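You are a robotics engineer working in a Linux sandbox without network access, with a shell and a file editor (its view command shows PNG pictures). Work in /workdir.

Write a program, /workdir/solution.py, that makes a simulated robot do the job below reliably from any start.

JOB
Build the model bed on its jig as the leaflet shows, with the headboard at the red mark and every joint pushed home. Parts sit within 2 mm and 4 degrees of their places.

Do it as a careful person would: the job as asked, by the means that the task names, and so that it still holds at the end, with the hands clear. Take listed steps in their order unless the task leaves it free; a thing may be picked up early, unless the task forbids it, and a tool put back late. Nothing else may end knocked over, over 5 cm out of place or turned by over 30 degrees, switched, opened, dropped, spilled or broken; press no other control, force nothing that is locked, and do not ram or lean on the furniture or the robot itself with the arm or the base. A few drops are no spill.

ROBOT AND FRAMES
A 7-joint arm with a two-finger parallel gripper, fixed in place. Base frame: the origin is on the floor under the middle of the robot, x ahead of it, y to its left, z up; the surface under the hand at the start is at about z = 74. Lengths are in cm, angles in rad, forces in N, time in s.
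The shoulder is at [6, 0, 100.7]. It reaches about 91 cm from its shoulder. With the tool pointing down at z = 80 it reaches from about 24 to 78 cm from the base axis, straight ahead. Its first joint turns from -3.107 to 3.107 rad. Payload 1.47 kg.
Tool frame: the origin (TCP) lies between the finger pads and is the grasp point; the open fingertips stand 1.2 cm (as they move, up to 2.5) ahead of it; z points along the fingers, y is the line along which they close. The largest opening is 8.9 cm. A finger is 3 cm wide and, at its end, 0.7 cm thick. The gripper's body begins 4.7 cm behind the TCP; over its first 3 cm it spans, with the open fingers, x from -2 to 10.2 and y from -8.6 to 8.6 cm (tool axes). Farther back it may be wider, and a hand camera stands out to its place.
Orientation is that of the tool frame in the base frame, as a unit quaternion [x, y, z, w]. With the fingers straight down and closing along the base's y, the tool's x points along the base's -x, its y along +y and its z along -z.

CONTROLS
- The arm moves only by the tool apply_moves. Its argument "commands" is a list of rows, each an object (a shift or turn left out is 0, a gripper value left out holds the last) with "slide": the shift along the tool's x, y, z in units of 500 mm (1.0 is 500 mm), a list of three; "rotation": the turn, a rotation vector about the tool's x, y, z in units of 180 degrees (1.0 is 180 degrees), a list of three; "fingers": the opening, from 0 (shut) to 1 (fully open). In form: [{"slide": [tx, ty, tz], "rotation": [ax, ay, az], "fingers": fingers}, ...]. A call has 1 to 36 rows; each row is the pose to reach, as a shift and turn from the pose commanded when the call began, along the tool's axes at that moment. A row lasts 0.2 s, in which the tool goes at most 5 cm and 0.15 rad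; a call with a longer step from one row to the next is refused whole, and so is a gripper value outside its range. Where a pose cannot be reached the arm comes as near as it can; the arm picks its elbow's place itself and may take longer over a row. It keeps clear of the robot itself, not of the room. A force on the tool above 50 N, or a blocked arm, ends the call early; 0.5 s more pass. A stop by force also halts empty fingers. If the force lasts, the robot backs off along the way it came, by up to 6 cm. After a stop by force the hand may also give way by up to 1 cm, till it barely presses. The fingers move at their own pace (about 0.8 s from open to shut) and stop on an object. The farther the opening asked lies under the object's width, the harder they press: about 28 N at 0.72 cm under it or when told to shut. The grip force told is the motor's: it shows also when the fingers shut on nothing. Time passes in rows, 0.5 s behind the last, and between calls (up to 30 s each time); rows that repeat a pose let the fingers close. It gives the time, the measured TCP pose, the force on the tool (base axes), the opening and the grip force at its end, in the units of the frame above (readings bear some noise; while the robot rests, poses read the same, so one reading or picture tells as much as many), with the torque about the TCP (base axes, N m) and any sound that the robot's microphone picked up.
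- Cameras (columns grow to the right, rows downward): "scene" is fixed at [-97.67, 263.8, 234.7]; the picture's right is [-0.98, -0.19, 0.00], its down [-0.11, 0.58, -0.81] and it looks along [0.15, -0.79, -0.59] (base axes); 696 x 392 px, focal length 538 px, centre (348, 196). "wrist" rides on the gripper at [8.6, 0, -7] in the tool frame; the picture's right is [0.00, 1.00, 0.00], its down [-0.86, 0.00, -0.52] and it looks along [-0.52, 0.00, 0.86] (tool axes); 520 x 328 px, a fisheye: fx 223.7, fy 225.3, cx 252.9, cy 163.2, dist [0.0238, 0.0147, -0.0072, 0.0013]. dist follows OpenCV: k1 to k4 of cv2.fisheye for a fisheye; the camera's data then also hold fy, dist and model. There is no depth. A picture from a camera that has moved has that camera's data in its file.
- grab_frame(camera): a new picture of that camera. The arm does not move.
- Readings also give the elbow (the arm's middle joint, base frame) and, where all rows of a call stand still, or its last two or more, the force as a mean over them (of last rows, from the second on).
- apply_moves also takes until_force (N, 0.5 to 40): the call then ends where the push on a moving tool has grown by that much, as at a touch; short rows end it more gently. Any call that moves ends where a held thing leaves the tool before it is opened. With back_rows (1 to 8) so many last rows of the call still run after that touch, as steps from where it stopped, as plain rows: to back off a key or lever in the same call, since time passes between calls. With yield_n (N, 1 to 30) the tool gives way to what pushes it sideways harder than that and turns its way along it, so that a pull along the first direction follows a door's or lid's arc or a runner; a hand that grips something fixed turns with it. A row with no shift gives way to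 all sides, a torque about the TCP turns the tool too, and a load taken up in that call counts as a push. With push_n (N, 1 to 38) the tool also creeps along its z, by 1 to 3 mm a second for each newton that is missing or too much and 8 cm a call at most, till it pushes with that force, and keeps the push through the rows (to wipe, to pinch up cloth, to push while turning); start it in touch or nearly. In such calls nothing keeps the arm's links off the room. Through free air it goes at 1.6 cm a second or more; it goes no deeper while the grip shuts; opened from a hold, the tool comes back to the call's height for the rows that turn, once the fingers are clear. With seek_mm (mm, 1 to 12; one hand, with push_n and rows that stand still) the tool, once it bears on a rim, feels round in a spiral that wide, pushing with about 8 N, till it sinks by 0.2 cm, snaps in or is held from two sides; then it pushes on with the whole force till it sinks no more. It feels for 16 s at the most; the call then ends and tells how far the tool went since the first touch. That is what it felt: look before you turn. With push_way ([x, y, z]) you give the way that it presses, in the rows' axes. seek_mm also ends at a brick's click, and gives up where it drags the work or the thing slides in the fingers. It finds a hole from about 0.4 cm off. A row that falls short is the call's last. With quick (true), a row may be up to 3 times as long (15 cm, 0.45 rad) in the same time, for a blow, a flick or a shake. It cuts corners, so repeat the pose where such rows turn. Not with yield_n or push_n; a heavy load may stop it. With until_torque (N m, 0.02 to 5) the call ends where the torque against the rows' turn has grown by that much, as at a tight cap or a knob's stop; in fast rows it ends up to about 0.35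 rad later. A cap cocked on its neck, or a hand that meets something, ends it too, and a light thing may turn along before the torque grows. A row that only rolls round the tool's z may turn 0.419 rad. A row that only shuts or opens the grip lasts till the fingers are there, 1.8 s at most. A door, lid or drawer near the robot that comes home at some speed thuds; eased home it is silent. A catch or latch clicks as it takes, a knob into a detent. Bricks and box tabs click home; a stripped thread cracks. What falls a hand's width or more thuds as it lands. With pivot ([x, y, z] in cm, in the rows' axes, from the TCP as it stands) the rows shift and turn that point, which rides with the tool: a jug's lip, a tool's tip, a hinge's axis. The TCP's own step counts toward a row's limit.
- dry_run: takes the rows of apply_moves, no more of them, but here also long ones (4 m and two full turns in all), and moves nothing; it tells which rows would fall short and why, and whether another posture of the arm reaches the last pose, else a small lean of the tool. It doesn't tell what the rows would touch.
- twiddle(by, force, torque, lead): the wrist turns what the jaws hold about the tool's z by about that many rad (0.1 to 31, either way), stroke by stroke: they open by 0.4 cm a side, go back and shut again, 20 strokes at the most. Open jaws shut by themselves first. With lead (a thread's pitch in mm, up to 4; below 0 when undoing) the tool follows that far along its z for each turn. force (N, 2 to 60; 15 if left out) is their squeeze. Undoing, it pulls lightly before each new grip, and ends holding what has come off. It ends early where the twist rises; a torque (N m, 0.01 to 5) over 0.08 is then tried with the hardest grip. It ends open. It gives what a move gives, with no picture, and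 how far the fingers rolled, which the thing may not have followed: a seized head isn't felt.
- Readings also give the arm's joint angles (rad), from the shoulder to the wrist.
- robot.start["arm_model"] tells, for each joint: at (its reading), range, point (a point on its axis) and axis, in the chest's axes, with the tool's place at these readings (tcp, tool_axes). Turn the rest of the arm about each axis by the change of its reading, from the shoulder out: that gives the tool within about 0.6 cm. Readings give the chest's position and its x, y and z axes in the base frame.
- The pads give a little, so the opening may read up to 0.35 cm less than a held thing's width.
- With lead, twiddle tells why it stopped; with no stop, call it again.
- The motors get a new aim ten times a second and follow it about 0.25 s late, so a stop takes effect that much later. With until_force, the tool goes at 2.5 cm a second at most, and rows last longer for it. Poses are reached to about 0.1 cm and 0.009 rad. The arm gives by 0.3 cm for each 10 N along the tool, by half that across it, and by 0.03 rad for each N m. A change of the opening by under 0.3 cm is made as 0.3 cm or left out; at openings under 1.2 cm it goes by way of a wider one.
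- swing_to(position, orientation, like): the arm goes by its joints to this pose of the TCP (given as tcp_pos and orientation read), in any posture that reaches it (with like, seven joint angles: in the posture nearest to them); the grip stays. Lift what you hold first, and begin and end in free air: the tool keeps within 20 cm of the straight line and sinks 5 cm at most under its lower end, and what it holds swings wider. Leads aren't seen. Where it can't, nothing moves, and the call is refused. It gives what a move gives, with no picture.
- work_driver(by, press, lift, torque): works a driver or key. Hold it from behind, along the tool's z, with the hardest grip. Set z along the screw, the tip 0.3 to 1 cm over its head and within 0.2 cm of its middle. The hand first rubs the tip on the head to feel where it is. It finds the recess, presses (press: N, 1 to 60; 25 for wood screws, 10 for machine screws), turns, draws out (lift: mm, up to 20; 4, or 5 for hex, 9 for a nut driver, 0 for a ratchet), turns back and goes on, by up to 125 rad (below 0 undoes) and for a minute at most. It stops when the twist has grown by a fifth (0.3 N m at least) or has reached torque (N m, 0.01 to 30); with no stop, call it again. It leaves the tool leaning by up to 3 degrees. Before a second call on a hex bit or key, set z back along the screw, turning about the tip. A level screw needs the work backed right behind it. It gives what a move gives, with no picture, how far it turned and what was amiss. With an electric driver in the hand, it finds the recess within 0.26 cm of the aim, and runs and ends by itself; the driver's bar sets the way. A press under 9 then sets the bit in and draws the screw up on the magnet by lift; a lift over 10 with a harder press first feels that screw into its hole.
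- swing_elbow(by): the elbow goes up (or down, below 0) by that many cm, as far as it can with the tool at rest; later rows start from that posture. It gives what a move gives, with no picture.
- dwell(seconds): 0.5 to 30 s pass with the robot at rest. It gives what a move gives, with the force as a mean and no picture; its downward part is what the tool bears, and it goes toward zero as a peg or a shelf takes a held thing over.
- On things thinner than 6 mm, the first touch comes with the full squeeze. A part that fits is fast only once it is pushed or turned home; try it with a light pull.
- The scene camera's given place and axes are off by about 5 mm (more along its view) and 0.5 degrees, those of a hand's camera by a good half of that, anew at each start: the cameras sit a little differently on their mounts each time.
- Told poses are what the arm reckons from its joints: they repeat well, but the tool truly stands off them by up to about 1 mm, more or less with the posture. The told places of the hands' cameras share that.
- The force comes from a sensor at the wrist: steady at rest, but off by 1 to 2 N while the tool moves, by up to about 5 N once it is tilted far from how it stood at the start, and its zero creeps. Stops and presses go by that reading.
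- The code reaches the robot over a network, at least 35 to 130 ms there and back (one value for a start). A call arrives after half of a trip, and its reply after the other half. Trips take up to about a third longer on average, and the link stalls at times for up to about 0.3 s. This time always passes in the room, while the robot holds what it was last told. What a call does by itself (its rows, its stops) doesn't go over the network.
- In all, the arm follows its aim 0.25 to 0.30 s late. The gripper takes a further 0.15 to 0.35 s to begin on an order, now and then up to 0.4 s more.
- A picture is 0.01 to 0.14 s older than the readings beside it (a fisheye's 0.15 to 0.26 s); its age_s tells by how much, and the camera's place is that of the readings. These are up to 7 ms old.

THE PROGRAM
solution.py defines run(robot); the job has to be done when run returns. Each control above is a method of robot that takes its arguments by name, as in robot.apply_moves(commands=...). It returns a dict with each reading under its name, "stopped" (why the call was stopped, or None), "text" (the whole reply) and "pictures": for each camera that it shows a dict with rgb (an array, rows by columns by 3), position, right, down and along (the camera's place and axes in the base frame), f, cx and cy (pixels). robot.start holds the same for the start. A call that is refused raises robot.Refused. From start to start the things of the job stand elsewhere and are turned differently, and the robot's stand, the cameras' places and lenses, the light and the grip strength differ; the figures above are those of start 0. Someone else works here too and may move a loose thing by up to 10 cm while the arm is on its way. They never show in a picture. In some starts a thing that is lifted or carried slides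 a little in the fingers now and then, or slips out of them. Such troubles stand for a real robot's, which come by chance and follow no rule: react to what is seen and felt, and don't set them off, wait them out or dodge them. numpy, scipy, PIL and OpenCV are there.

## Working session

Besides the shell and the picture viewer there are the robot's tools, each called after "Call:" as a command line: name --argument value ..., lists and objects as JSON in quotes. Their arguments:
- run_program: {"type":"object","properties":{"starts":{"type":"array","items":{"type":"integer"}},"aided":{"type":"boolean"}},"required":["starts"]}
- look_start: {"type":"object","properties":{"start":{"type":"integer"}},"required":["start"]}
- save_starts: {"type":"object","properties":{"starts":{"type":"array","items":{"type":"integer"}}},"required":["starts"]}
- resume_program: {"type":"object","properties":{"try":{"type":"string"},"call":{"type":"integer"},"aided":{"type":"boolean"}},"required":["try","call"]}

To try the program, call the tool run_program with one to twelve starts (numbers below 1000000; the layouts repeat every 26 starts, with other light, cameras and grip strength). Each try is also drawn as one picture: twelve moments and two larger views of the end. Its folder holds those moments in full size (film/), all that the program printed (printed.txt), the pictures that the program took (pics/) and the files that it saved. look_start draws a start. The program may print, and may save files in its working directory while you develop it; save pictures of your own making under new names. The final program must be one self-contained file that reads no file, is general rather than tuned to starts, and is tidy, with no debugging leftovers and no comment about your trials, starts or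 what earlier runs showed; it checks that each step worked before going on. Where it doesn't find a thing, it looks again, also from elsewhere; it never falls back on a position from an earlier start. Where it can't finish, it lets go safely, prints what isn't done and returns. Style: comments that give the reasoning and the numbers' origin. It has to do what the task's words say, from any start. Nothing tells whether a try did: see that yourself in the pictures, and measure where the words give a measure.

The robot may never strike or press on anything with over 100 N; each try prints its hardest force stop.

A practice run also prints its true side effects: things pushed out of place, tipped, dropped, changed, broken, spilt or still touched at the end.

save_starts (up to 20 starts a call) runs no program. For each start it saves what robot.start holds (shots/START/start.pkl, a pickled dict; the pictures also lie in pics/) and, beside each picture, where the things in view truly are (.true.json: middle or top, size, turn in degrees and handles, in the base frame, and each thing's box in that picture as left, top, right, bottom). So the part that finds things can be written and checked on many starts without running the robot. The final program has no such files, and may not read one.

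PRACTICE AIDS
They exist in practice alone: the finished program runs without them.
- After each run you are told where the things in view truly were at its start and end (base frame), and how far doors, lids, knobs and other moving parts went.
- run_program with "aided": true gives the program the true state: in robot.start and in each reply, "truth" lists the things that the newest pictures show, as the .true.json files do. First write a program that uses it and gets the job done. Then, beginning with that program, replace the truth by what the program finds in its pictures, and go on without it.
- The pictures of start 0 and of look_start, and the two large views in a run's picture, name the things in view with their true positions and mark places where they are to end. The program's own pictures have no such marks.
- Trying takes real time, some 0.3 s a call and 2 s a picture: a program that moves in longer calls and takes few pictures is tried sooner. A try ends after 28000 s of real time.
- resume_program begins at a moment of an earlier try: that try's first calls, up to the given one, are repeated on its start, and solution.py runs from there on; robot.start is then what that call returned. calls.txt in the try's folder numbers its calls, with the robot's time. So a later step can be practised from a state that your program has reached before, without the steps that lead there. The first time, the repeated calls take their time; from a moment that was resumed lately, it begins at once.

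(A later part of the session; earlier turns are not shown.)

Call:
run_program --starts '[20,21,22,23,24,25,161,162,163,164,165,166]' --aided false

```text
start 20: the program ran to its end; ended at 658 s after 386 calls; force stops 0; side effects: none; picture: runs/043_start20/film.png
truly, at the start (base frame, cm): model leg middle [42.5, 33.9, 76.8], turned -125.0 degrees; model leg middle [46.7, 26.8, 76.8], turned -1.0 degrees; model leg middle [52.3, -24.6, 76.8], turned -113.0 degrees; model leg middle [42.3, -35.7, 76.8], turned -57.0 degrees; long side rail middle [42.5, 5.8, 75.3], turned 81.0 degrees; long side rail middle [48.9, 4.2, 75.3], turned -88.0 degrees; foot rail middle [53.7, -14.7, 75.3], turned -7.0 degrees; notched head rail middle [62.8, 20.2, 75.3], turned 177.0 degrees; centre beam middle [53.1, -19.8, 74.7], turned -1.0 degrees; model slat middle [65.9, -25.5, 74.5], turned -4.0 degrees; model slat middle [65.5, -30.2, 74.5], turned 3.0 degrees; model slat middle [67.8, -34.7, 74.5], turned -1.0 degrees; model slat middle [66.2, -40.2, 74.5], turned 2.0 degrees; model slat middle [74.9, 44.7, 74.5], turned -3.0 degrees; forked post middle [48.0, 38.9, 75.0], turned 0.0 degrees; forked post middle [50.4, -34.0, 75.0], turned 14.0 degrees
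truly, at the end (base frame, cm): model leg middle [72.3, 14.0, 77.8], turned -180.0 degrees; model leg middle [55.3, 14.0, 77.8], turned 0.0 degrees; model leg middle [72.3, -9.0, 77.8], turned -90.0 degrees; model leg middle [55.3, -9.0, 77.8], turned 0.0 degrees; long side rail middle [72.4, 2.5, 79.3], turned 90.0 degrees; long side rail middle [55.4, 2.5, 79.3], turned -90.0 degrees; foot rail middle [63.9, -9.0, 79.3], turned 0.0 degrees; notched head rail middle [63.9, 14.0, 79.3], turned -180.0 degrees; centre beam middle [63.9, 2.5, 79.3], turned 90.0 degrees; model slat middle [63.8, -5.1, 80.5], turned 0.0 degrees; model slat middle [63.9, -1.3, 80.5], turned 0.0 degrees; model slat middle [63.9, 2.5, 80.5], turned 0.0 degrees; model slat middle [63.8, 6.3, 80.5], turned 0.0 degrees; model slat middle [63.9, 10.1, 80.5], turned 0.0 degrees; forked post middle [69.4, 14.0, 83.8], turned -90.0 degrees; forked post middle [58.4, 14.0, 83.8], turned 90.0 degrees
The bed is built.

start 21: the program ran to its end; ended at 846 s after 475 calls; force stops 0; side effects: none; picture: runs/043_start21/film.png
truly, at the start (base frame, cm): model leg middle [48.0, 23.9, 76.8], turned 60.0 degrees; model leg middle [42.5, 36.0, 76.8], turned 120.0 degrees; model leg middle [48.6, -18.8, 76.8], turned -11.0 degrees; model leg middle [42.2, -31.3, 76.8], turned -54.0 degrees; long side rail middle [41.9, 6.9, 75.3], turned 92.0 degrees; long side rail middle [48.4, 5.9, 75.3], turned -87.0 degrees; foot rail middle [63.7, -10.5, 75.3], turned 6.0 degrees; notched head rail middle [70.6, 25.7, 75.3], turned -176.0 degrees; centre beam middle [64.2, -15.4, 74.7], turned 0.0 degrees; model slat middle [66.8, -20.5, 74.5], turned -3.0 degrees; model slat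 middle [67.1, -25.8, 74.5], turned 3.0 degrees; model slat middle [65.8, -30.5, 74.5], turned -1.0 degrees; model slat middle [62.1, -35.1, 74.5], turned 3.0 degrees; model slat middle [71.0, 49.2, 74.5], turned -178.0 degrees; forked post middle [48.9, 41.8, 75.0], turned 2.0 degrees; forked post middle [42.7, -21.4, 75.0], turned -3.0 degrees
truly, at the end (base frame, cm): model leg middle [55.3, 19.0, 77.8], turned 0.0 degrees; model leg middle [55.3, -4.0, 77.8], turned 90.0 degrees; model leg middle [72.3, -4.0, 77.8], turned 0.0 degrees; model leg middle [72.3, 19.0, 77.8], turned 90.0 degrees; long side rail middle [72.3, 7.5, 79.3], turned 90.0 degrees; long side rail middle [55.3, 7.5, 79.3], turned -90.0 degrees; foot rail middle [63.8, -4.0, 79.3], turned 0.0 degrees; notched head rail middle [63.8, 19.0, 79.3], turned 180.0 degrees; centre beam middle [63.8, 7.6, 79.3], turned 90.0 degrees; model slat middle [63.8, -0.1, 80.5], turned 0.0 degrees; model slat middle [63.8, 3.7, 80.5], turned 0.0 degrees; model slat middle [63.8, 7.5, 80.5], turned 0.0 degrees; model slat middle [63.8, 11.3, 80.5], turned 0.0 degrees; model slat middle [63.8, 15.1, 80.5], turned 180.0 degrees; forked post middle [69.4, 19.0, 83.8], turned 90.0 degrees; forked post middle [58.4, 19.0, 83.8], turned 90.0 degrees
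plank 1: the part has slid too far in the fingers
plank 1: the grip missed
right post: it does not sit right
The bed is built.

start 22: the program ran to its end; ended at 719 s after 416 calls; force stops 0; side effects: none; picture: runs/043_start22/film.png
truly, at the start (base frame, cm): model leg middle [47.1, 41.1, 76.8], turned -78.0 degrees; model leg middle [37.4, 28.7, 76.8], turned 87.0 degrees; model leg middle [39.4, -10.4, 76.8], turned -25.0 degrees; model leg middle [33.4, -24.4, 76.8], turned 10.0 degrees; long side rail middle [31.8, -2.8, 75.3], turned 101.0 degrees; long side rail middle [37.6, 7.7, 75.3], turned -89.0 degrees; foot rail middle [56.5, -11.3, 75.3], turned 2.0 degrees; notched head rail middle [53.7, 27.5, 75.3], turned 179.0 degrees; centre beam middle [54.1, -15.3, 74.7], turned 3.0 degrees; model slat middle [49.3, -20.7, 74.5], turned 1.0 degrees; model slat middle [57.6, -24.4, 74.5], turned -1.0 degrees; model slat middle [54.5, -29.0, 74.5], turned 2.0 degrees; model slat middle [61.9, -34.9, 74.5], turned -169.0 degrees; model slat middle [63.8, 48.8, 74.5], turned 4.0 degrees; forked post middle [38.5, 42.5, 75.0], turned -20.0 degrees; forked post middle [41.0, -30.5, 75.0], turned 15.0 degrees
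truly, at the end (base frame, cm): model leg middle [62.3, 19.0, 77.8], turned -90.0 degrees; model leg middle [45.3, 19.0, 77.8], turned 0.0 degrees; model leg middle [62.3, -4.0, 77.8], turned 0.0 degrees; model leg middle [45.3, -4.0, 77.8], turned 90.0 degrees; long side rail middle [45.3, 7.5, 79.3], turned -90.0 degrees; long side rail middle [62.4, 7.5, 79.3], turned 90.0 degrees; foot rail middle [53.8, -4.0, 79.3], turned 0.0 degrees; notched head rail middle [53.9, 19.0, 79.3], turned 180.0 degrees; centre beam middle [53.9, 7.5, 79.3], turned 90.0 degrees; model slat middle [53.9, 3.7, 80.5], turned 0.0 degrees; model slat middle [53.8, -0.1, 80.5], turned 0.0 degrees; model slat middle [53.9, 7.5, 80.5], turned 0.0 degrees; model slat middle [53.9, 11.3, 80.5], turned -180.0 degrees; model slat middle [53.8, 15.2, 80.5], turned 0.0 degrees; forked post middle [48.4, 19.1, 83.8], turned -90.0 degrees; forked post middle [59.4, 19.0, 83.8], turned 90.0 degrees
The bed is built.

start 23: the program ran to its end; ended at 966 s after 519 calls; force stops 0; side effects: none; picture: runs/043_start23/film.png
truly, at the start (base frame, cm): model leg middle [35.8, 42.5, 76.8], turned -71.0 degrees; model leg middle [30.1, 52.4, 76.8], turned -79.0 degrees; model leg middle [31.1, -2.2, 76.8], turned 179.0 degrees; model leg middle [32.9, -8.3, 76.8], turned -152.0 degrees; long side rail middle [33.2, 17.5, 75.3], turned 90.0 degrees; long side rail middle [39.4, 22.7, 75.3], turned -89.0 degrees; foot rail middle [46.1, -1.0, 75.3], turned 0.0 degrees; notched head rail middle [29.7, 35.1, 75.3], turned 85.0 degrees; centre beam middle [49.7, -5.1, 74.7], turned 2.0 degrees; model slat middle [47.9, -10.6, 74.5], turned -1.0 degrees; model slat middle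 [54.2, -14.7, 74.5], turned 0.0 degrees; model slat middle [61.9, -22.3, 74.5], turned -2.0 degrees; model slat middle [42.0, -26.8, 74.5], turned -99.0 degrees; model slat middle [60.1, 59.3, 74.5], turned 0.0 degrees; forked post middle [38.5, 56.3, 75.0], turned 6.0 degrees; forked post middle [35.2, -21.1, 75.0], turned 5.0 degrees
truly, at the end (base frame, cm): model leg middle [62.3, 29.0, 77.8], turned -90.0 degrees; model leg middle [45.3, 6.0, 77.8], turned -180.0 degrees; model leg middle [62.3, 6.0, 77.8], turned -180.0 degrees; model leg middle [45.3, 29.0, 77.8], turned 180.0 degrees; long side rail middle [45.3, 17.5, 79.3], turned -90.0 degrees; long side rail middle [62.3, 17.5, 79.3], turned 90.0 degrees; foot rail middle [53.8, 6.0, 79.3], turned 0.0 degrees; notched head rail middle [53.9, 29.0, 79.3], turned 180.0 degrees; centre beam middle [53.8, 17.5, 79.3], turned 90.0 degrees; model slat middle [53.8, 9.9, 80.5], turned 0.0 degrees; model slat middle [53.9, 13.7, 80.5], turned 0.0 degrees; model slat middle [53.9, 17.5, 80.5], turned 0.0 degrees; model slat middle [53.9, 21.3, 80.5], turned 0.0 degrees; model slat middle [53.8, 25.1, 80.5], turned 0.0 degrees; forked post middle [48.4, 29.0, 83.8], turned 90.0 degrees; forked post middle [59.4, 29.0, 83.8], turned 90.0 degrees
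right side rail: a part slipped out of the fingers
No swing: a pose is out of reach
No swing: the robot refused a move: it found no way there; nothing moved
No swing: a pose is out of reach
left side rail: the part has slid in the fingers
slat 2: a part slipped out of the fingers
The bed is built.

start 24: the program ran to its end; ended at 684 s after 404 calls; force stops 0; side effects: none; picture: runs/043_start24/film.png
truly, at the start (base frame, cm): model leg middle [53.0, 50.7, 76.8], turned 171.0 degrees; model leg middle [41.6, 47.1, 76.8], turned -174.0 degrees; model leg middle [58.6, -24.3, 76.8], turned 7.0 degrees; model leg middle [40.4, -17.4, 76.8], turned -103.0 degrees; long side rail middle [40.9, 18.5, 75.3], turned 90.0 degrees; long side rail middle [47.0, 18.4, 75.3], turned -88.0 degrees; foot rail middle [59.7, -0.7, 75.3], turned -2.0 degrees; notched head rail middle [60.4, 36.3, 75.3], turned 180.0 degrees; centre beam middle [55.4, -4.9, 74.7], turned -1.0 degrees; model slat middle [66.8, -9.5, 74.5], turned 5.0 degrees; model slat middle [61.7, -14.6, 74.5], turned -5.0 degrees; model slat middle [65.4, -19.4, 74.5], turned 0.0 degrees; model slat middle [70.9, -26.1, 74.5], turned -24.0 degrees; model slat middle [61.5, 61.4, 74.5], turned 0.0 degrees; forked post middle [46.4, 57.2, 75.0], turned -8.0 degrees; forked post middle [47.4, -13.3, 75.0], turned -3.0 degrees
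truly, at the end (base frame, cm): model leg middle [55.3, 6.1, 77.8], turned 90.0 degrees; model leg middle [55.3, 29.1, 77.8], turned 90.0 degrees; model leg middle [72.3, 29.1, 77.8], turned 0.0 degrees; model leg middle [72.3, 6.1, 77.8], turned -90.0 degrees; long side rail middle [72.4, 17.6, 79.3], turned 90.0 degrees; long side rail middle [55.4, 17.6, 79.3], turned -90.0 degrees; foot rail middle [63.9, 6.1, 79.3], turned 0.0 degrees; notched head rail middle [63.9, 29.1, 79.3], turned 180.0 degrees; centre beam middle [63.9, 17.6, 79.3], turned 90.0 degrees; model slat middle [63.9, 13.8, 80.5], turned 0.0 degrees; model slat middle [63.9, 10.0, 80.5], turned 0.0 degrees; model slat middle [63.9, 21.4, 80.5], turned 0.0 degrees; model slat middle [63.8, 17.6, 80.5], turned 0.0 degrees; model slat middle [63.9, 25.2, 80.5], turned 0.0 degrees; forked post middle [58.4, 29.1, 83.8], turned -90.0 degrees; forked post middle [69.4, 29.1, 83.8], turned -90.0 degrees
The bed is built.

start 25: the program ran to its end; ended at 972 s after 510 calls; force stops 0; side effects: none; picture: runs/043_start25/film.png
truly, at the start (base frame, cm): model leg middle [39.0, 41.2, 76.8], turned 147.0 degrees; model leg middle [37.7, 48.5, 76.8], turned 67.0 degrees; model leg middle [34.0, 1.3, 76.8], turned 15.0 degrees; model leg middle [33.1, -6.3, 76.8], turned 23.0 degrees; long side rail middle [31.4, 34.8, 75.3], turned 93.0 degrees; long side rail middle [36.8, 23.1, 75.3], turned -90.0 degrees; foot rail middle [52.2, 3.3, 75.3], turned 0.0 degrees; notched head rail middle [54.4, 41.9, 75.3], turned -179.0 degrees; centre beam middle [49.7, -1.1, 74.7], turned 5.0 degrees; model slat middle [54.2, -6.0, 74.5], turned 2.0 degrees; model slat middle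 [55.8, -10.4, 74.5], turned 5.0 degrees; model slat middle [55.4, -14.4, 74.5], turned 0.0 degrees; model slat middle [50.8, -18.8, 74.5], turned -9.0 degrees; model slat middle [56.4, 65.7, 74.5], turned -4.0 degrees; forked post middle [35.1, 58.8, 75.0], turned -14.0 degrees; forked post middle [39.1, -15.5, 75.0], turned -3.0 degrees
truly, at the end (base frame, cm): model leg middle [62.3, 11.0, 77.8], turned -180.0 degrees; model leg middle [62.3, 34.1, 77.8], turned 0.0 degrees; model leg middle [45.3, 11.0, 77.8], turned 0.0 degrees; model leg middle [45.3, 34.0, 77.8], turned 0.0 degrees; long side rail middle [62.4, 22.6, 79.3], turned 90.0 degrees; long side rail middle [45.4, 22.5, 79.3], turned -90.0 degrees; foot rail middle [53.9, 11.0, 79.3], turned 0.0 degrees; notched head rail middle [53.9, 34.0, 79.3], turned -180.0 degrees; centre beam middle [53.9, 22.6, 79.3], turned 90.0 degrees; model slat middle [53.9, 14.9, 80.5], turned 0.0 degrees; model slat middle [53.9, 26.4, 80.5], turned 0.0 degrees; model slat middle [53.9, 22.6, 80.5], turned 0.0 degrees; model slat middle [53.9, 18.7, 80.5], turned 0.0 degrees; model slat middle [53.9, 30.1, 80.5], turned 0.0 degrees; forked post middle [48.4, 34.1, 83.8], turned -90.0 degrees; forked post middle [59.4, 34.1, 83.8], turned 90.0 degrees
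left foot leg: a part is not where it was
plank 2: the part does not go in
The bed is built.

start 161: the program ran to its end; ended at 894 s after 498 calls; force stops 0; side effects: none; picture: runs/043_start161/film.png
truly, at the start (base frame, cm): model leg middle [52.3, 29.1, 76.8], turned -99.0 degrees; model leg middle [46.3, 36.9, 76.8], turned 98.0 degrees; model leg middle [52.6, -16.1, 76.8], turned -115.0 degrees; model leg middle [46.1, -10.0, 76.8], turned 45.0 degrees; long side rail middle [46.5, 10.2, 75.3], turned -90.0 degrees; long side rail middle [53.6, 5.8, 75.3], turned -92.0 degrees; foot rail middle [70.1, -9.9, 75.3], turned 2.0 degrees; notched head rail middle [68.0, 26.2, 75.3], turned -179.0 degrees; centre beam middle [68.6, -14.7, 74.7], turned 4.0 degrees; model slat middle [75.9, -20.0, 74.5], turned 5.0 degrees; model slat middle [67.9, -24.2, 74.5], turned 2.0 degrees; model slat middle [79.3, -32.6, 74.5], turned -90.0 degrees; model slat middle [64.1, -35.0, 74.5], turned 2.0 degrees; model slat middle [71.8, 51.1, 74.5], turned 9.0 degrees; forked post middle [50.0, 47.0, 75.0], turned -3.0 degrees; forked post middle [52.3, -25.3, 75.0], turned 34.0 degrees
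truly, at the end (base frame, cm): model leg middle [60.3, 19.0, 77.8], turned -90.0 degrees; model leg middle [60.3, -4.0, 77.8], turned 90.0 degrees; model leg middle [77.3, -4.0, 77.8], turned -90.0 degrees; model leg middle [77.3, 19.0, 77.8], turned 90.0 degrees; long side rail middle [77.4, 7.5, 79.3], turned 90.0 degrees; long side rail middle [60.4, 7.5, 79.3], turned -90.0 degrees; foot rail middle [68.9, -4.0, 79.3], turned 0.0 degrees; notched head rail middle [68.9, 19.0, 79.3], turned 180.0 degrees; centre beam middle [68.9, 7.6, 79.3], turned 90.0 degrees; model slat middle [68.9, 7.5, 80.5], turned 0.0 degrees; model slat middle [68.9, -0.1, 80.5], turned 0.0 degrees; model slat middle [68.8, 15.1, 80.5], turned 0.0 degrees; model slat middle [68.9, 3.8, 80.5], turned 0.0 degrees; model slat middle [68.9, 11.3, 80.5], turned 0.0 degrees; forked post middle [74.4, 19.1, 83.8], turned -90.0 degrees; forked post middle [63.4, 19.1, 83.8], turned 90.0 degrees
slat 5: the fingers have no room
slat 5: the fingers have no room
slat 5: the slat cannot be gripped
slat 5: the slat cannot be gripped
slat 5: the slat cannot be gripped
slat 5: the slat cannot be gripped
The bed is built.

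start 162: the program ran to its end; ended at 765 s after 425 calls; force stops 0; side effects: none; picture: runs/043_start162/film.png
truly, at the start (base frame, cm): model leg middle [38.4, 44.6, 76.8], turned 7.0 degrees; model leg middle [32.5, 51.6, 76.8], turned -131.0 degrees; model leg middle [41.9, -2.4, 76.8], turned 167.0 degrees; model leg middle [33.3, -0.4, 76.8], turned -148.0 degrees; long side rail middle [31.2, 24.8, 75.3], turned -86.0 degrees; long side rail middle [38.1, 22.1, 75.3], turned -85.0 degrees; foot rail middle [55.4, 3.6, 75.3], turned 4.0 degrees; notched head rail middle [56.0, 41.1, 75.3], turned 172.0 degrees; centre beam middle [58.1, -1.6, 74.7], turned 1.0 degrees; model slat middle [55.0, -5.8, 74.5], turned -7.0 degrees; model slat middle [55.6, -10.6, 74.5], turned 179.0 degrees; model slat middle [35.1, -17.0, 74.5], turned -89.0 degrees; model slat middle [74.5, -14.1, 74.5], turned 42.0 degrees; model slat middle [58.9, 66.4, 74.5], turned -4.0 degrees; forked post middle [37.7, 56.0, 75.0], turned 0.0 degrees; forked post middle [40.5, -16.6, 75.0], turned 5.0 degrees
truly, at the end (base frame, cm): model leg middle [45.3, 34.0, 77.8], turned 0.0 degrees; model leg middle [62.3, 34.0, 77.8], turned -180.0 degrees; model leg middle [62.3, 11.0, 77.8], turned -180.0 degrees; model leg middle [45.3, 11.0, 77.8], turned -180.0 degrees; long side rail middle [45.3, 22.5, 79.3], turned -90.0 degrees; long side rail middle [62.3, 22.5, 79.3], turned 90.0 degrees; foot rail middle [53.8, 11.0, 79.3], turned 0.0 degrees; notched head rail middle [53.8, 34.0, 79.3], turned -180.0 degrees; centre beam middle [53.8, 22.5, 79.3], turned 90.0 degrees; model slat middle [53.8, 14.9, 80.5], turned 0.0 degrees; model slat middle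 [53.8, 18.7, 80.5], turned -180.0 degrees; model slat middle [53.8, 22.5, 80.5], turned 0.0 degrees; model slat middle [53.8, 26.3, 80.5], turned 0.0 degrees; model slat middle [53.8, 30.1, 80.5], turned 0.0 degrees; forked post middle [48.4, 34.0, 83.8], turned -90.0 degrees; forked post middle [59.4, 34.0, 83.8], turned 90.0 degrees
right head leg: a part is not where it was
The bed is built.

start 163: the program ran to its end; ended at 727 s after 410 calls; force stops 0; side effects: none; picture: runs/043_start163/film.png
truly, at the start (base frame, cm): model leg middle [43.8, 37.7, 76.8], turned 74.0 degrees; model leg middle [42.2, 54.9, 76.8], turned 128.0 degrees; model leg middle [42.9, -20.3, 76.8], turned -153.0 degrees; model leg middle [44.0, -9.6, 76.8], turned 81.0 degrees; long side rail middle [43.8, 9.3, 75.3], turned 79.0 degrees; long side rail middle [50.6, 9.6, 75.3], turned -92.0 degrees; foot rail middle [75.6, -6.4, 75.3], turned 6.0 degrees; notched head rail middle [62.6, 32.4, 75.3], turned -179.0 degrees; centre beam middle [61.6, -11.0, 74.7], turned 2.0 degrees; model slat middle [65.5, -16.0, 74.5], turned 1.0 degrees; model slat middle [64.5, -20.1, 74.5], turned -1.0 degrees; model slat middle [61.8, -24.2, 74.5], turned 5.0 degrees; model slat middle [65.0, -30.0, 74.5], turned -12.0 degrees; model slat middle [67.9, 56.2, 74.5], turned -4.0 degrees; forked post middle [48.3, 49.6, 75.0], turned 1.0 degrees; forked post middle [49.2, -25.6, 75.0], turned -7.0 degrees
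truly, at the end (base frame, cm): model leg middle [55.3, 1.0, 77.8], turned 0.0 degrees; model leg middle [72.3, 24.0, 77.8], turned 90.0 degrees; model leg middle [55.3, 24.0, 77.8], turned -90.0 degrees; model leg middle [72.3, 1.0, 77.8], turned 90.0 degrees; long side rail middle [72.4, 12.5, 79.3], turned 90.0 degrees; long side rail middle [55.4, 12.5, 79.3], turned -90.0 degrees; foot rail middle [63.9, 1.0, 79.3], turned 0.0 degrees; notched head rail middle [63.9, 24.0, 79.3], turned 180.0 degrees; centre beam middle [63.9, 12.6, 79.3], turned 90.0 degrees; model slat middle [63.9, 8.7, 80.5], turned 0.0 degrees; model slat middle [63.9, 12.5, 80.5], turned 0.0 degrees; model slat middle [63.9, 16.3, 80.5], turned 0.0 degrees; model slat middle [63.9, 4.9, 80.5], turned 0.0 degrees; model slat middle [63.9, 20.1, 80.5], turned 0.0 degrees; forked post middle [58.4, 24.0, 83.8], turned -90.0 degrees; forked post middle [69.4, 24.0, 83.8], turned 90.0 degrees
plank 2: a part slipped out of the fingers
The bed is built.

start 164: the program ran to its end; ended at 803 s after 431 calls; force stops 0; side effects: none; picture: runs/043_start164/film.png
truly, at the start (base frame, cm): model leg middle [42.2, 45.9, 76.8], turned 141.0 degrees; model leg middle [43.2, 28.3, 76.8], turned 20.0 degrees; model leg middle [55.3, -38.0, 76.8], turned 151.0 degrees; model leg middle [54.8, -30.7, 76.8], turned -154.0 degrees; long side rail middle [41.2, -0.1, 75.3], turned 87.0 degrees; long side rail middle [49.2, 9.7, 75.3], turned -92.0 degrees; foot rail middle [66.9, -14.5, 75.3], turned 9.0 degrees; notched head rail middle [65.0, 20.5, 75.3], turned 178.0 degrees; centre beam middle [52.2, -21.0, 74.7], turned -2.0 degrees; model slat middle [61.6,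 -25.1, 74.5], turned -2.0 degrees; model slat middle [74.6, -30.6, 74.5], turned 180.0 degrees; model slat middle [69.3, -38.2, 74.5], turned -150.0 degrees; model slat middle [50.4, -43.8, 74.5], turned -6.0 degrees; model slat middle [69.8, 46.6, 74.5], turned 3.0 degrees; forked post middle [48.7, 39.5, 75.0], turned -2.0 degrees; forked post middle [45.6, -33.1, 75.0], turned 22.0 degrees
truly, at the end (base frame, cm): model leg middle [72.3, -9.0, 77.8], turned 90.0 degrees; model leg middle [55.3, -9.0, 77.8], turned 0.0 degrees; model leg middle [72.3, 14.1, 77.8], turned -180.0 degrees; model leg middle [55.3, 14.0, 77.8], turned -90.0 degrees; long side rail middle [72.4, 2.5, 79.3], turned 90.0 degrees; long side rail middle [55.3, 2.5, 79.3], turned -90.0 degrees; foot rail middle [63.8, -9.0, 79.3], turned 0.0 degrees; notched head rail middle [63.9, 14.0, 79.3], turned -180.0 degrees; centre beam middle [63.8, 2.5, 79.3], turned 90.0 degrees; model slat middle [63.8, -5.1, 80.5], turned 0.0 degrees; model slat middle [63.8, 2.5, 80.5], turned -180.0 degrees; model slat middle [63.9, 6.3, 80.5], turned -180.0 degrees; model slat middle [63.8, -1.3, 80.5], turned 0.0 degrees; model slat middle [63.8, 10.1, 80.5], turned 0.0 degrees; forked post middle [69.4, 14.0, 83.8], turned -90.0 degrees; forked post middle [58.4, 14.0, 83.8], turned -90.0 degrees
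centre beam: a part slipped out of the fingers
left post: the part has slid in the fingers
The bed is built.

start 165: the program ran to its end; ended at 670 s after 398 calls; force stops 0; side effects: none; picture: runs/043_start165/film.png
truly, at the start (base frame, cm): model leg middle [42.5, 23.0, 76.8], turned 180.0 degrees; model leg middle [41.1, 29.7, 76.8], turned -100.0 degrees; model leg middle [38.1, -25.0, 76.8], turned 153.0 degrees; model leg middle [37.3, -37.4, 76.8], turned 174.0 degrees; long side rail middle [36.7, 8.9, 75.3], turned 95.0 degrees; long side rail middle [42.6, -3.0, 75.3], turned -88.0 degrees; foot rail middle [56.8, -16.3, 75.3], turned -3.0 degrees; notched head rail middle [58.0, 21.1, 75.3], turned 178.0 degrees; centre beam middle [59.2, -20.4, 74.7], turned 0.0 degrees; model slat middle [72.7, -25.5, 74.5], turned 6.0 degrees; model slat middle [69.1, -33.2, 74.5], turned 7.0 degrees; model slat middle [53.0, -42.8, 74.5], turned -2.0 degrees; model slat middle [58.9, -38.3, 74.5], turned 178.0 degrees; model slat middle [52.3, 44.5, 74.5], turned 4.0 degrees; forked post middle [36.1, 38.9, 75.0], turned -2.0 degrees; forked post middle [44.7, -30.9, 75.0], turned 6.0 degrees
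truly, at the end (base frame, cm): model leg middle [67.3, 14.0, 77.8], turned -180.0 degrees; model leg middle [50.3, -9.0, 77.8], turned -180.0 degrees; model leg middle [67.3, -8.9, 77.8], turned -180.0 degrees; model leg middle [50.3, 14.0, 77.8], turned -180.0 degrees; long side rail middle [67.3, 2.5, 79.3], turned 90.0 degrees; long side rail middle [50.3, 2.5, 79.3], turned -90.0 degrees; foot rail middle [58.9, -9.0, 79.3], turned 0.0 degrees; notched head rail middle [58.9, 14.0, 79.3], turned -180.0 degrees; centre beam middle [58.9, 2.5, 79.3], turned 90.0 degrees; model slat middle [58.9, 6.3, 80.5], turned 0.0 degrees; model slat middle [58.8, 10.1, 80.5], turned 0.0 degrees; model slat middle [58.9, 2.5, 80.5], turned 0.0 degrees; model slat middle [58.9, -5.1, 80.5], turned -180.0 degrees; model slat middle [58.9, -1.3, 80.5], turned 0.0 degrees; forked post middle [64.4, 14.0, 83.8], turned -90.0 degrees; forked post middle [53.4, 14.0, 83.8], turned 90.0 degrees
right head leg: a part is not where it was
The bed is built.

start 166: the program ran to its end; ended at 705 s after 389 calls; force stops 0; side effects: none; picture: runs/043_start166/film.png
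truly, at the start (base frame, cm): model leg middle [36.7, 44.6, 76.8], turned 121.0 degrees; model leg middle [32.9, 60.0, 76.8], turned -117.0 degrees; model leg middle [30.6, -6.1, 76.8], turned 98.0 degrees; model leg middle [30.5, -11.3, 76.8], turned -99.0 degrees; long side rail middle [33.1, 17.1, 75.3], turned 93.0 degrees; long side rail middle [40.0, 11.8, 75.3], turned -90.0 degrees; foot rail middle [61.2, -1.9, 75.3], turned -3.0 degrees; notched head rail middle [48.2, 36.0, 75.3], turned 179.0 degrees; centre beam middle [46.2, -6.2, 74.7], turned 0.0 degrees; model slat middle [57.4, -10.8, 74.5], turned -5.0 degrees; model slat middle [56.6, -15.5, 74.5], turned -2.0 degrees; model slat middle [55.4, -19.4, 74.5], turned 0.0 degrees; model slat middle [50.4, -27.7, 74.5], turned 42.0 degrees; model slat middle [54.8, 60.0, 74.5], turned 0.0 degrees; forked post middle [41.0, 56.4, 75.0], turned 3.0 degrees; forked post middle [37.5, -14.6, 75.0], turned 4.0 degrees
truly, at the end (base frame, cm): model leg middle [62.3, 29.1, 77.8], turned 90.0 degrees; model leg middle [62.3, 6.1, 77.8], turned -180.0 degrees; model leg middle [45.3, 6.1, 77.8], turned -180.0 degrees; model leg middle [45.3, 29.1, 77.8], turned -90.0 degrees; long side rail middle [62.4, 17.6, 79.3], turned 90.0 degrees; long side rail middle [45.4, 17.6, 79.3], turned -90.0 degrees; foot rail middle [53.9, 6.1, 79.3], turned 0.0 degrees; notched head rail middle [53.9, 29.1, 79.3], turned -180.0 degrees; centre beam middle [53.9, 17.6, 79.3], turned 90.0 degrees; model slat middle [53.8, 10.0, 80.5], turned 0.0 degrees; model slat middle [53.9, 13.8, 80.5], turned 0.0 degrees; model slat middle [53.8, 21.4, 80.5], turned 0.0 degrees; model slat middle [53.8, 17.6, 80.5], turned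 0.0 degrees; model slat middle [53.8, 25.2, 80.5], turned 0.0 degrees; forked post middle [48.4, 29.1, 83.8], turned -90.0 degrees; forked post middle [59.4, 29.1, 83.8], turned 90.0 degrees
The bed is built.
```

```bash
cd /workdir; sync; cat dev/ends.py; python3 dev/ends.py 043 -5; ls runs/043_start21 runs/043_start21/film; ls runs/043_start21/pics | tail -8
```

```text
# the last wrist pictures of each try of a run, side by side: ends.py RUN [index from the end]
exec(open('/workdir/dev/common.py').read())
I=[]
for d in sorted(glob.glob(f'/workdir/runs/{sys.argv[1]}_*'),key=lambda d:int(d.split('start')[1])):
    f=sorted(glob.glob(d+'/pics/*_wrist.png'),key=lambda f:int(os.path.basename(f).split('_')[0]))[int(sys.argv[2]) if len(sys.argv)>2 else -3]
    im=cv2.imread(f); cv2.putText(im,d.split('start')[1],(5,25),0,.8,(0,255,255),2); I.append(im)
sheet(I,3)
runs/043_start21:
calls.txt
film
film.png
pics
printed.txt
solution.py

runs/043_start21/film:
00_0s.png
01_25s.png
02_84s.png
03_112s.png
04_158s.png
05_199s.png
06_282s.png
07_351s.png
08_486s.png
09_609s.png
10_794s.png
11_846s.png
517_wrist.json
517_wrist.png
519_wrist.json
519_wrist.png
521_wrist.json
521_wrist.png
524_wrist.json
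524_wrist.png
```

View /workdir/dev/a.png

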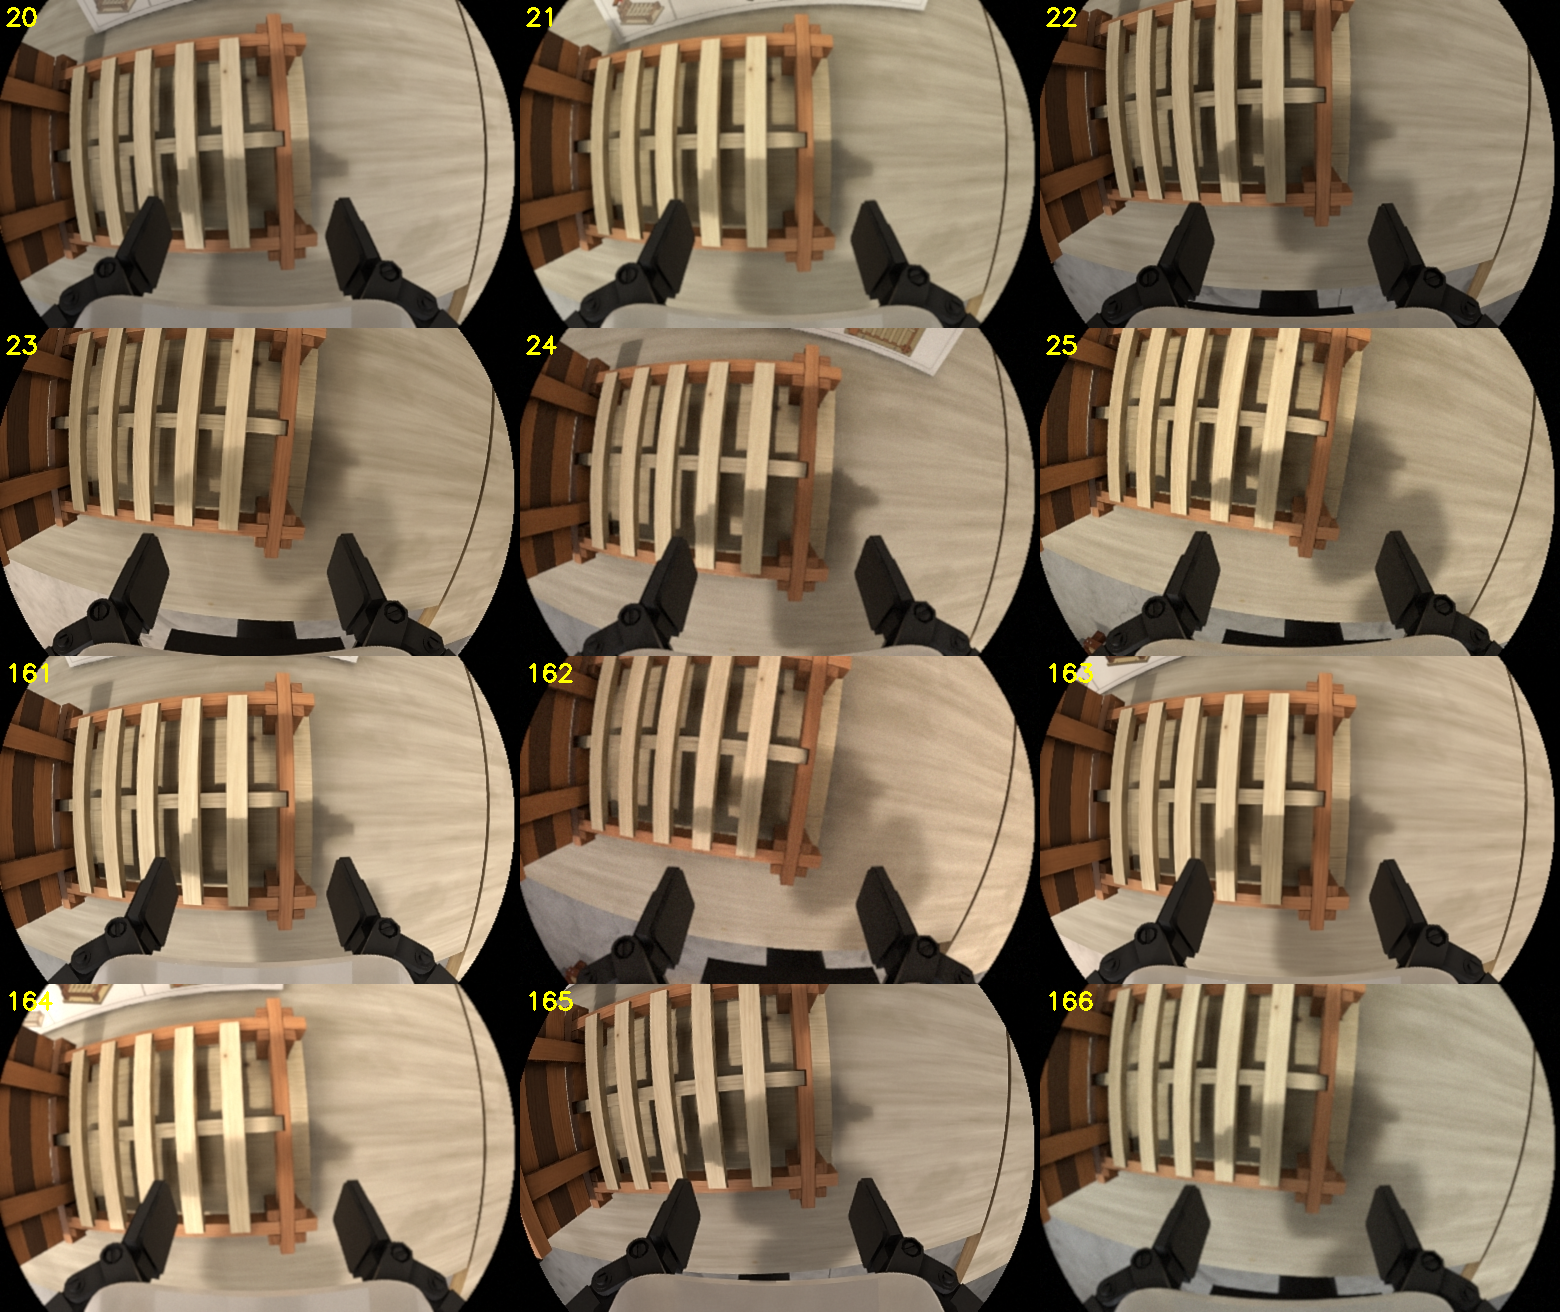

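```bash
cd /workdir && python3 dev/ends.py 043 -2; cat dev/common.py | head -40; cat runs/043_start21/pics/524_wrist.json; tail -16 runs/043_start21/calls.txt | cut -c1-260; ls runs/043_start21/pics | head -5
```

```text
import glob,pickle,json,time,sys,os
for f in sorted(glob.glob('/workdir/dev/src/*.py')): exec(compile(open(f).read(),f,'exec'))
log=print; snap=checkpoint=dump=lambda *a:None
def evs(views,t,scene):
    f,e=evidence(views,t,scene); return f'ev {f[0]:.0f}/{e[0]:.0f} {f[1]:.0f}/{e[1]:.0f}'
np.set_printoptions(precision=3,suppress=True,linewidth=170)
def toolof(r): return frame(Rotation.from_quat(r['orientation']).as_matrix(),r['tcp_pos'])
def load_survey(s,run='*'):
    D=pickle.load(open(sorted(glob.glob(f'/workdir/runs/{run}_start{s}/survey.pkl'))[-1],'rb'))
    if isinstance(D[0][0],dict):
        cam=Camera(D[0][0],toolof(D[0][1]))
        return cam,[View(cam,p['rgb'],toolof(r),r['grip_width']) for p,r in D]
    d=sorted(glob.glob(f'/workdir/runs/{run}_start{s}/survey.pkl'))[-1][:-11]
    c=pickle.load(open(sorted(glob.glob(d+'/c0*.pkl'))[0],'rb'))
    cam=Camera.__new__(Camera); cam.__dict__.update(c['cam'])
    return cam,[View(cam,im,tool,8.88) for im,tool in D]
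def draw(v,things,scene=None,sc=2,mask=False,col=(255,0,0)):
    im=v.image[...,::-1].clip(0,255).astype(np.uint8).copy()
    if mask: im[~v.free]=im[~v.free]//2+np.array([0,90,0],np.uint8)
    im=cv2.resize(im,None,fx=sc,fy=sc,interpolation=cv2.INTER_CUBIC)
    for t in things:
        P,_=sightings(v,t,scene or things)
        for u in (v.pixels(P)+.5)*sc-.5: cv2.circle(im,tuple(np.round(u*16).astype(int)),10,col,-1,cv2.LINE_AA,4)
    return im
def sheet(T,n,f='/workdir/dev/a.png'):
    T=list(T)
    while len(T)%n: T.append(T[0]*0)
    cv2.imwrite(f,np.vstack([np.hstack(T[i:i+n]) for i in range(0,len(T),n)]))
NM={'model leg':'leg','long side rail':'side rail','foot rail':'foot rail','notched head rail':'head rail','centre beam':'beam','model slat':'slat','forked post':'post','cherry plank':'cherry plank','dark plank':'dark plank'}
def truth(s):
    T={}
    for c in ('scene','wrist'):
        for q in json.load(open(f'/workdir/shots/{s}/pics/000_{c}.true.json'))['things']: T[tuple(q['centre'])]=q
    return list(T.values())
def errs(s,F):
    E=[]
    for q in truth(s):
        c=[f for f in F if f.kind==NM.get(q['name'])]
        if not c: continue
        f=min(c,key=lambda f:np.linalg.norm(f.centre-q['centre']))
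{"position": [57.88, 7.73, 97.87], "right": [0.0701, -0.9976, -0.0022], "down": [-0.9682, -0.0685, 0.2406], "along": [-0.2402, -0.0148, -0.9706], "f": 223.7, "cx": 252.9, "cy": 163.2, "fy": 225.3, "dist": [0.0238, 0.0147, -0.0072, 0.0013], "model": "fisheye", "age_s": 0.254}460 818.1 s apply_moves
461 820.3 s apply_moves
462 821.5 s apply_moves
463 823.1 s apply_moves
464 823.2 s grab_frame
465 827.5 s apply_moves
466 827.6 s grab_frame
467 830.0 s apply_moves
468 830.1 s grab_frame
469 832.7 s apply_moves
470 832.8 s grab_frame
471 835.3 s apply_moves
472 835.3 s grab_frame
473 837.8 s apply_moves
474 837.9 s grab_frame
475 846.3 s apply_moves
000_scene.json
000_scene.png
000_wrist.json
000_wrist.png
005_wrist.json
```

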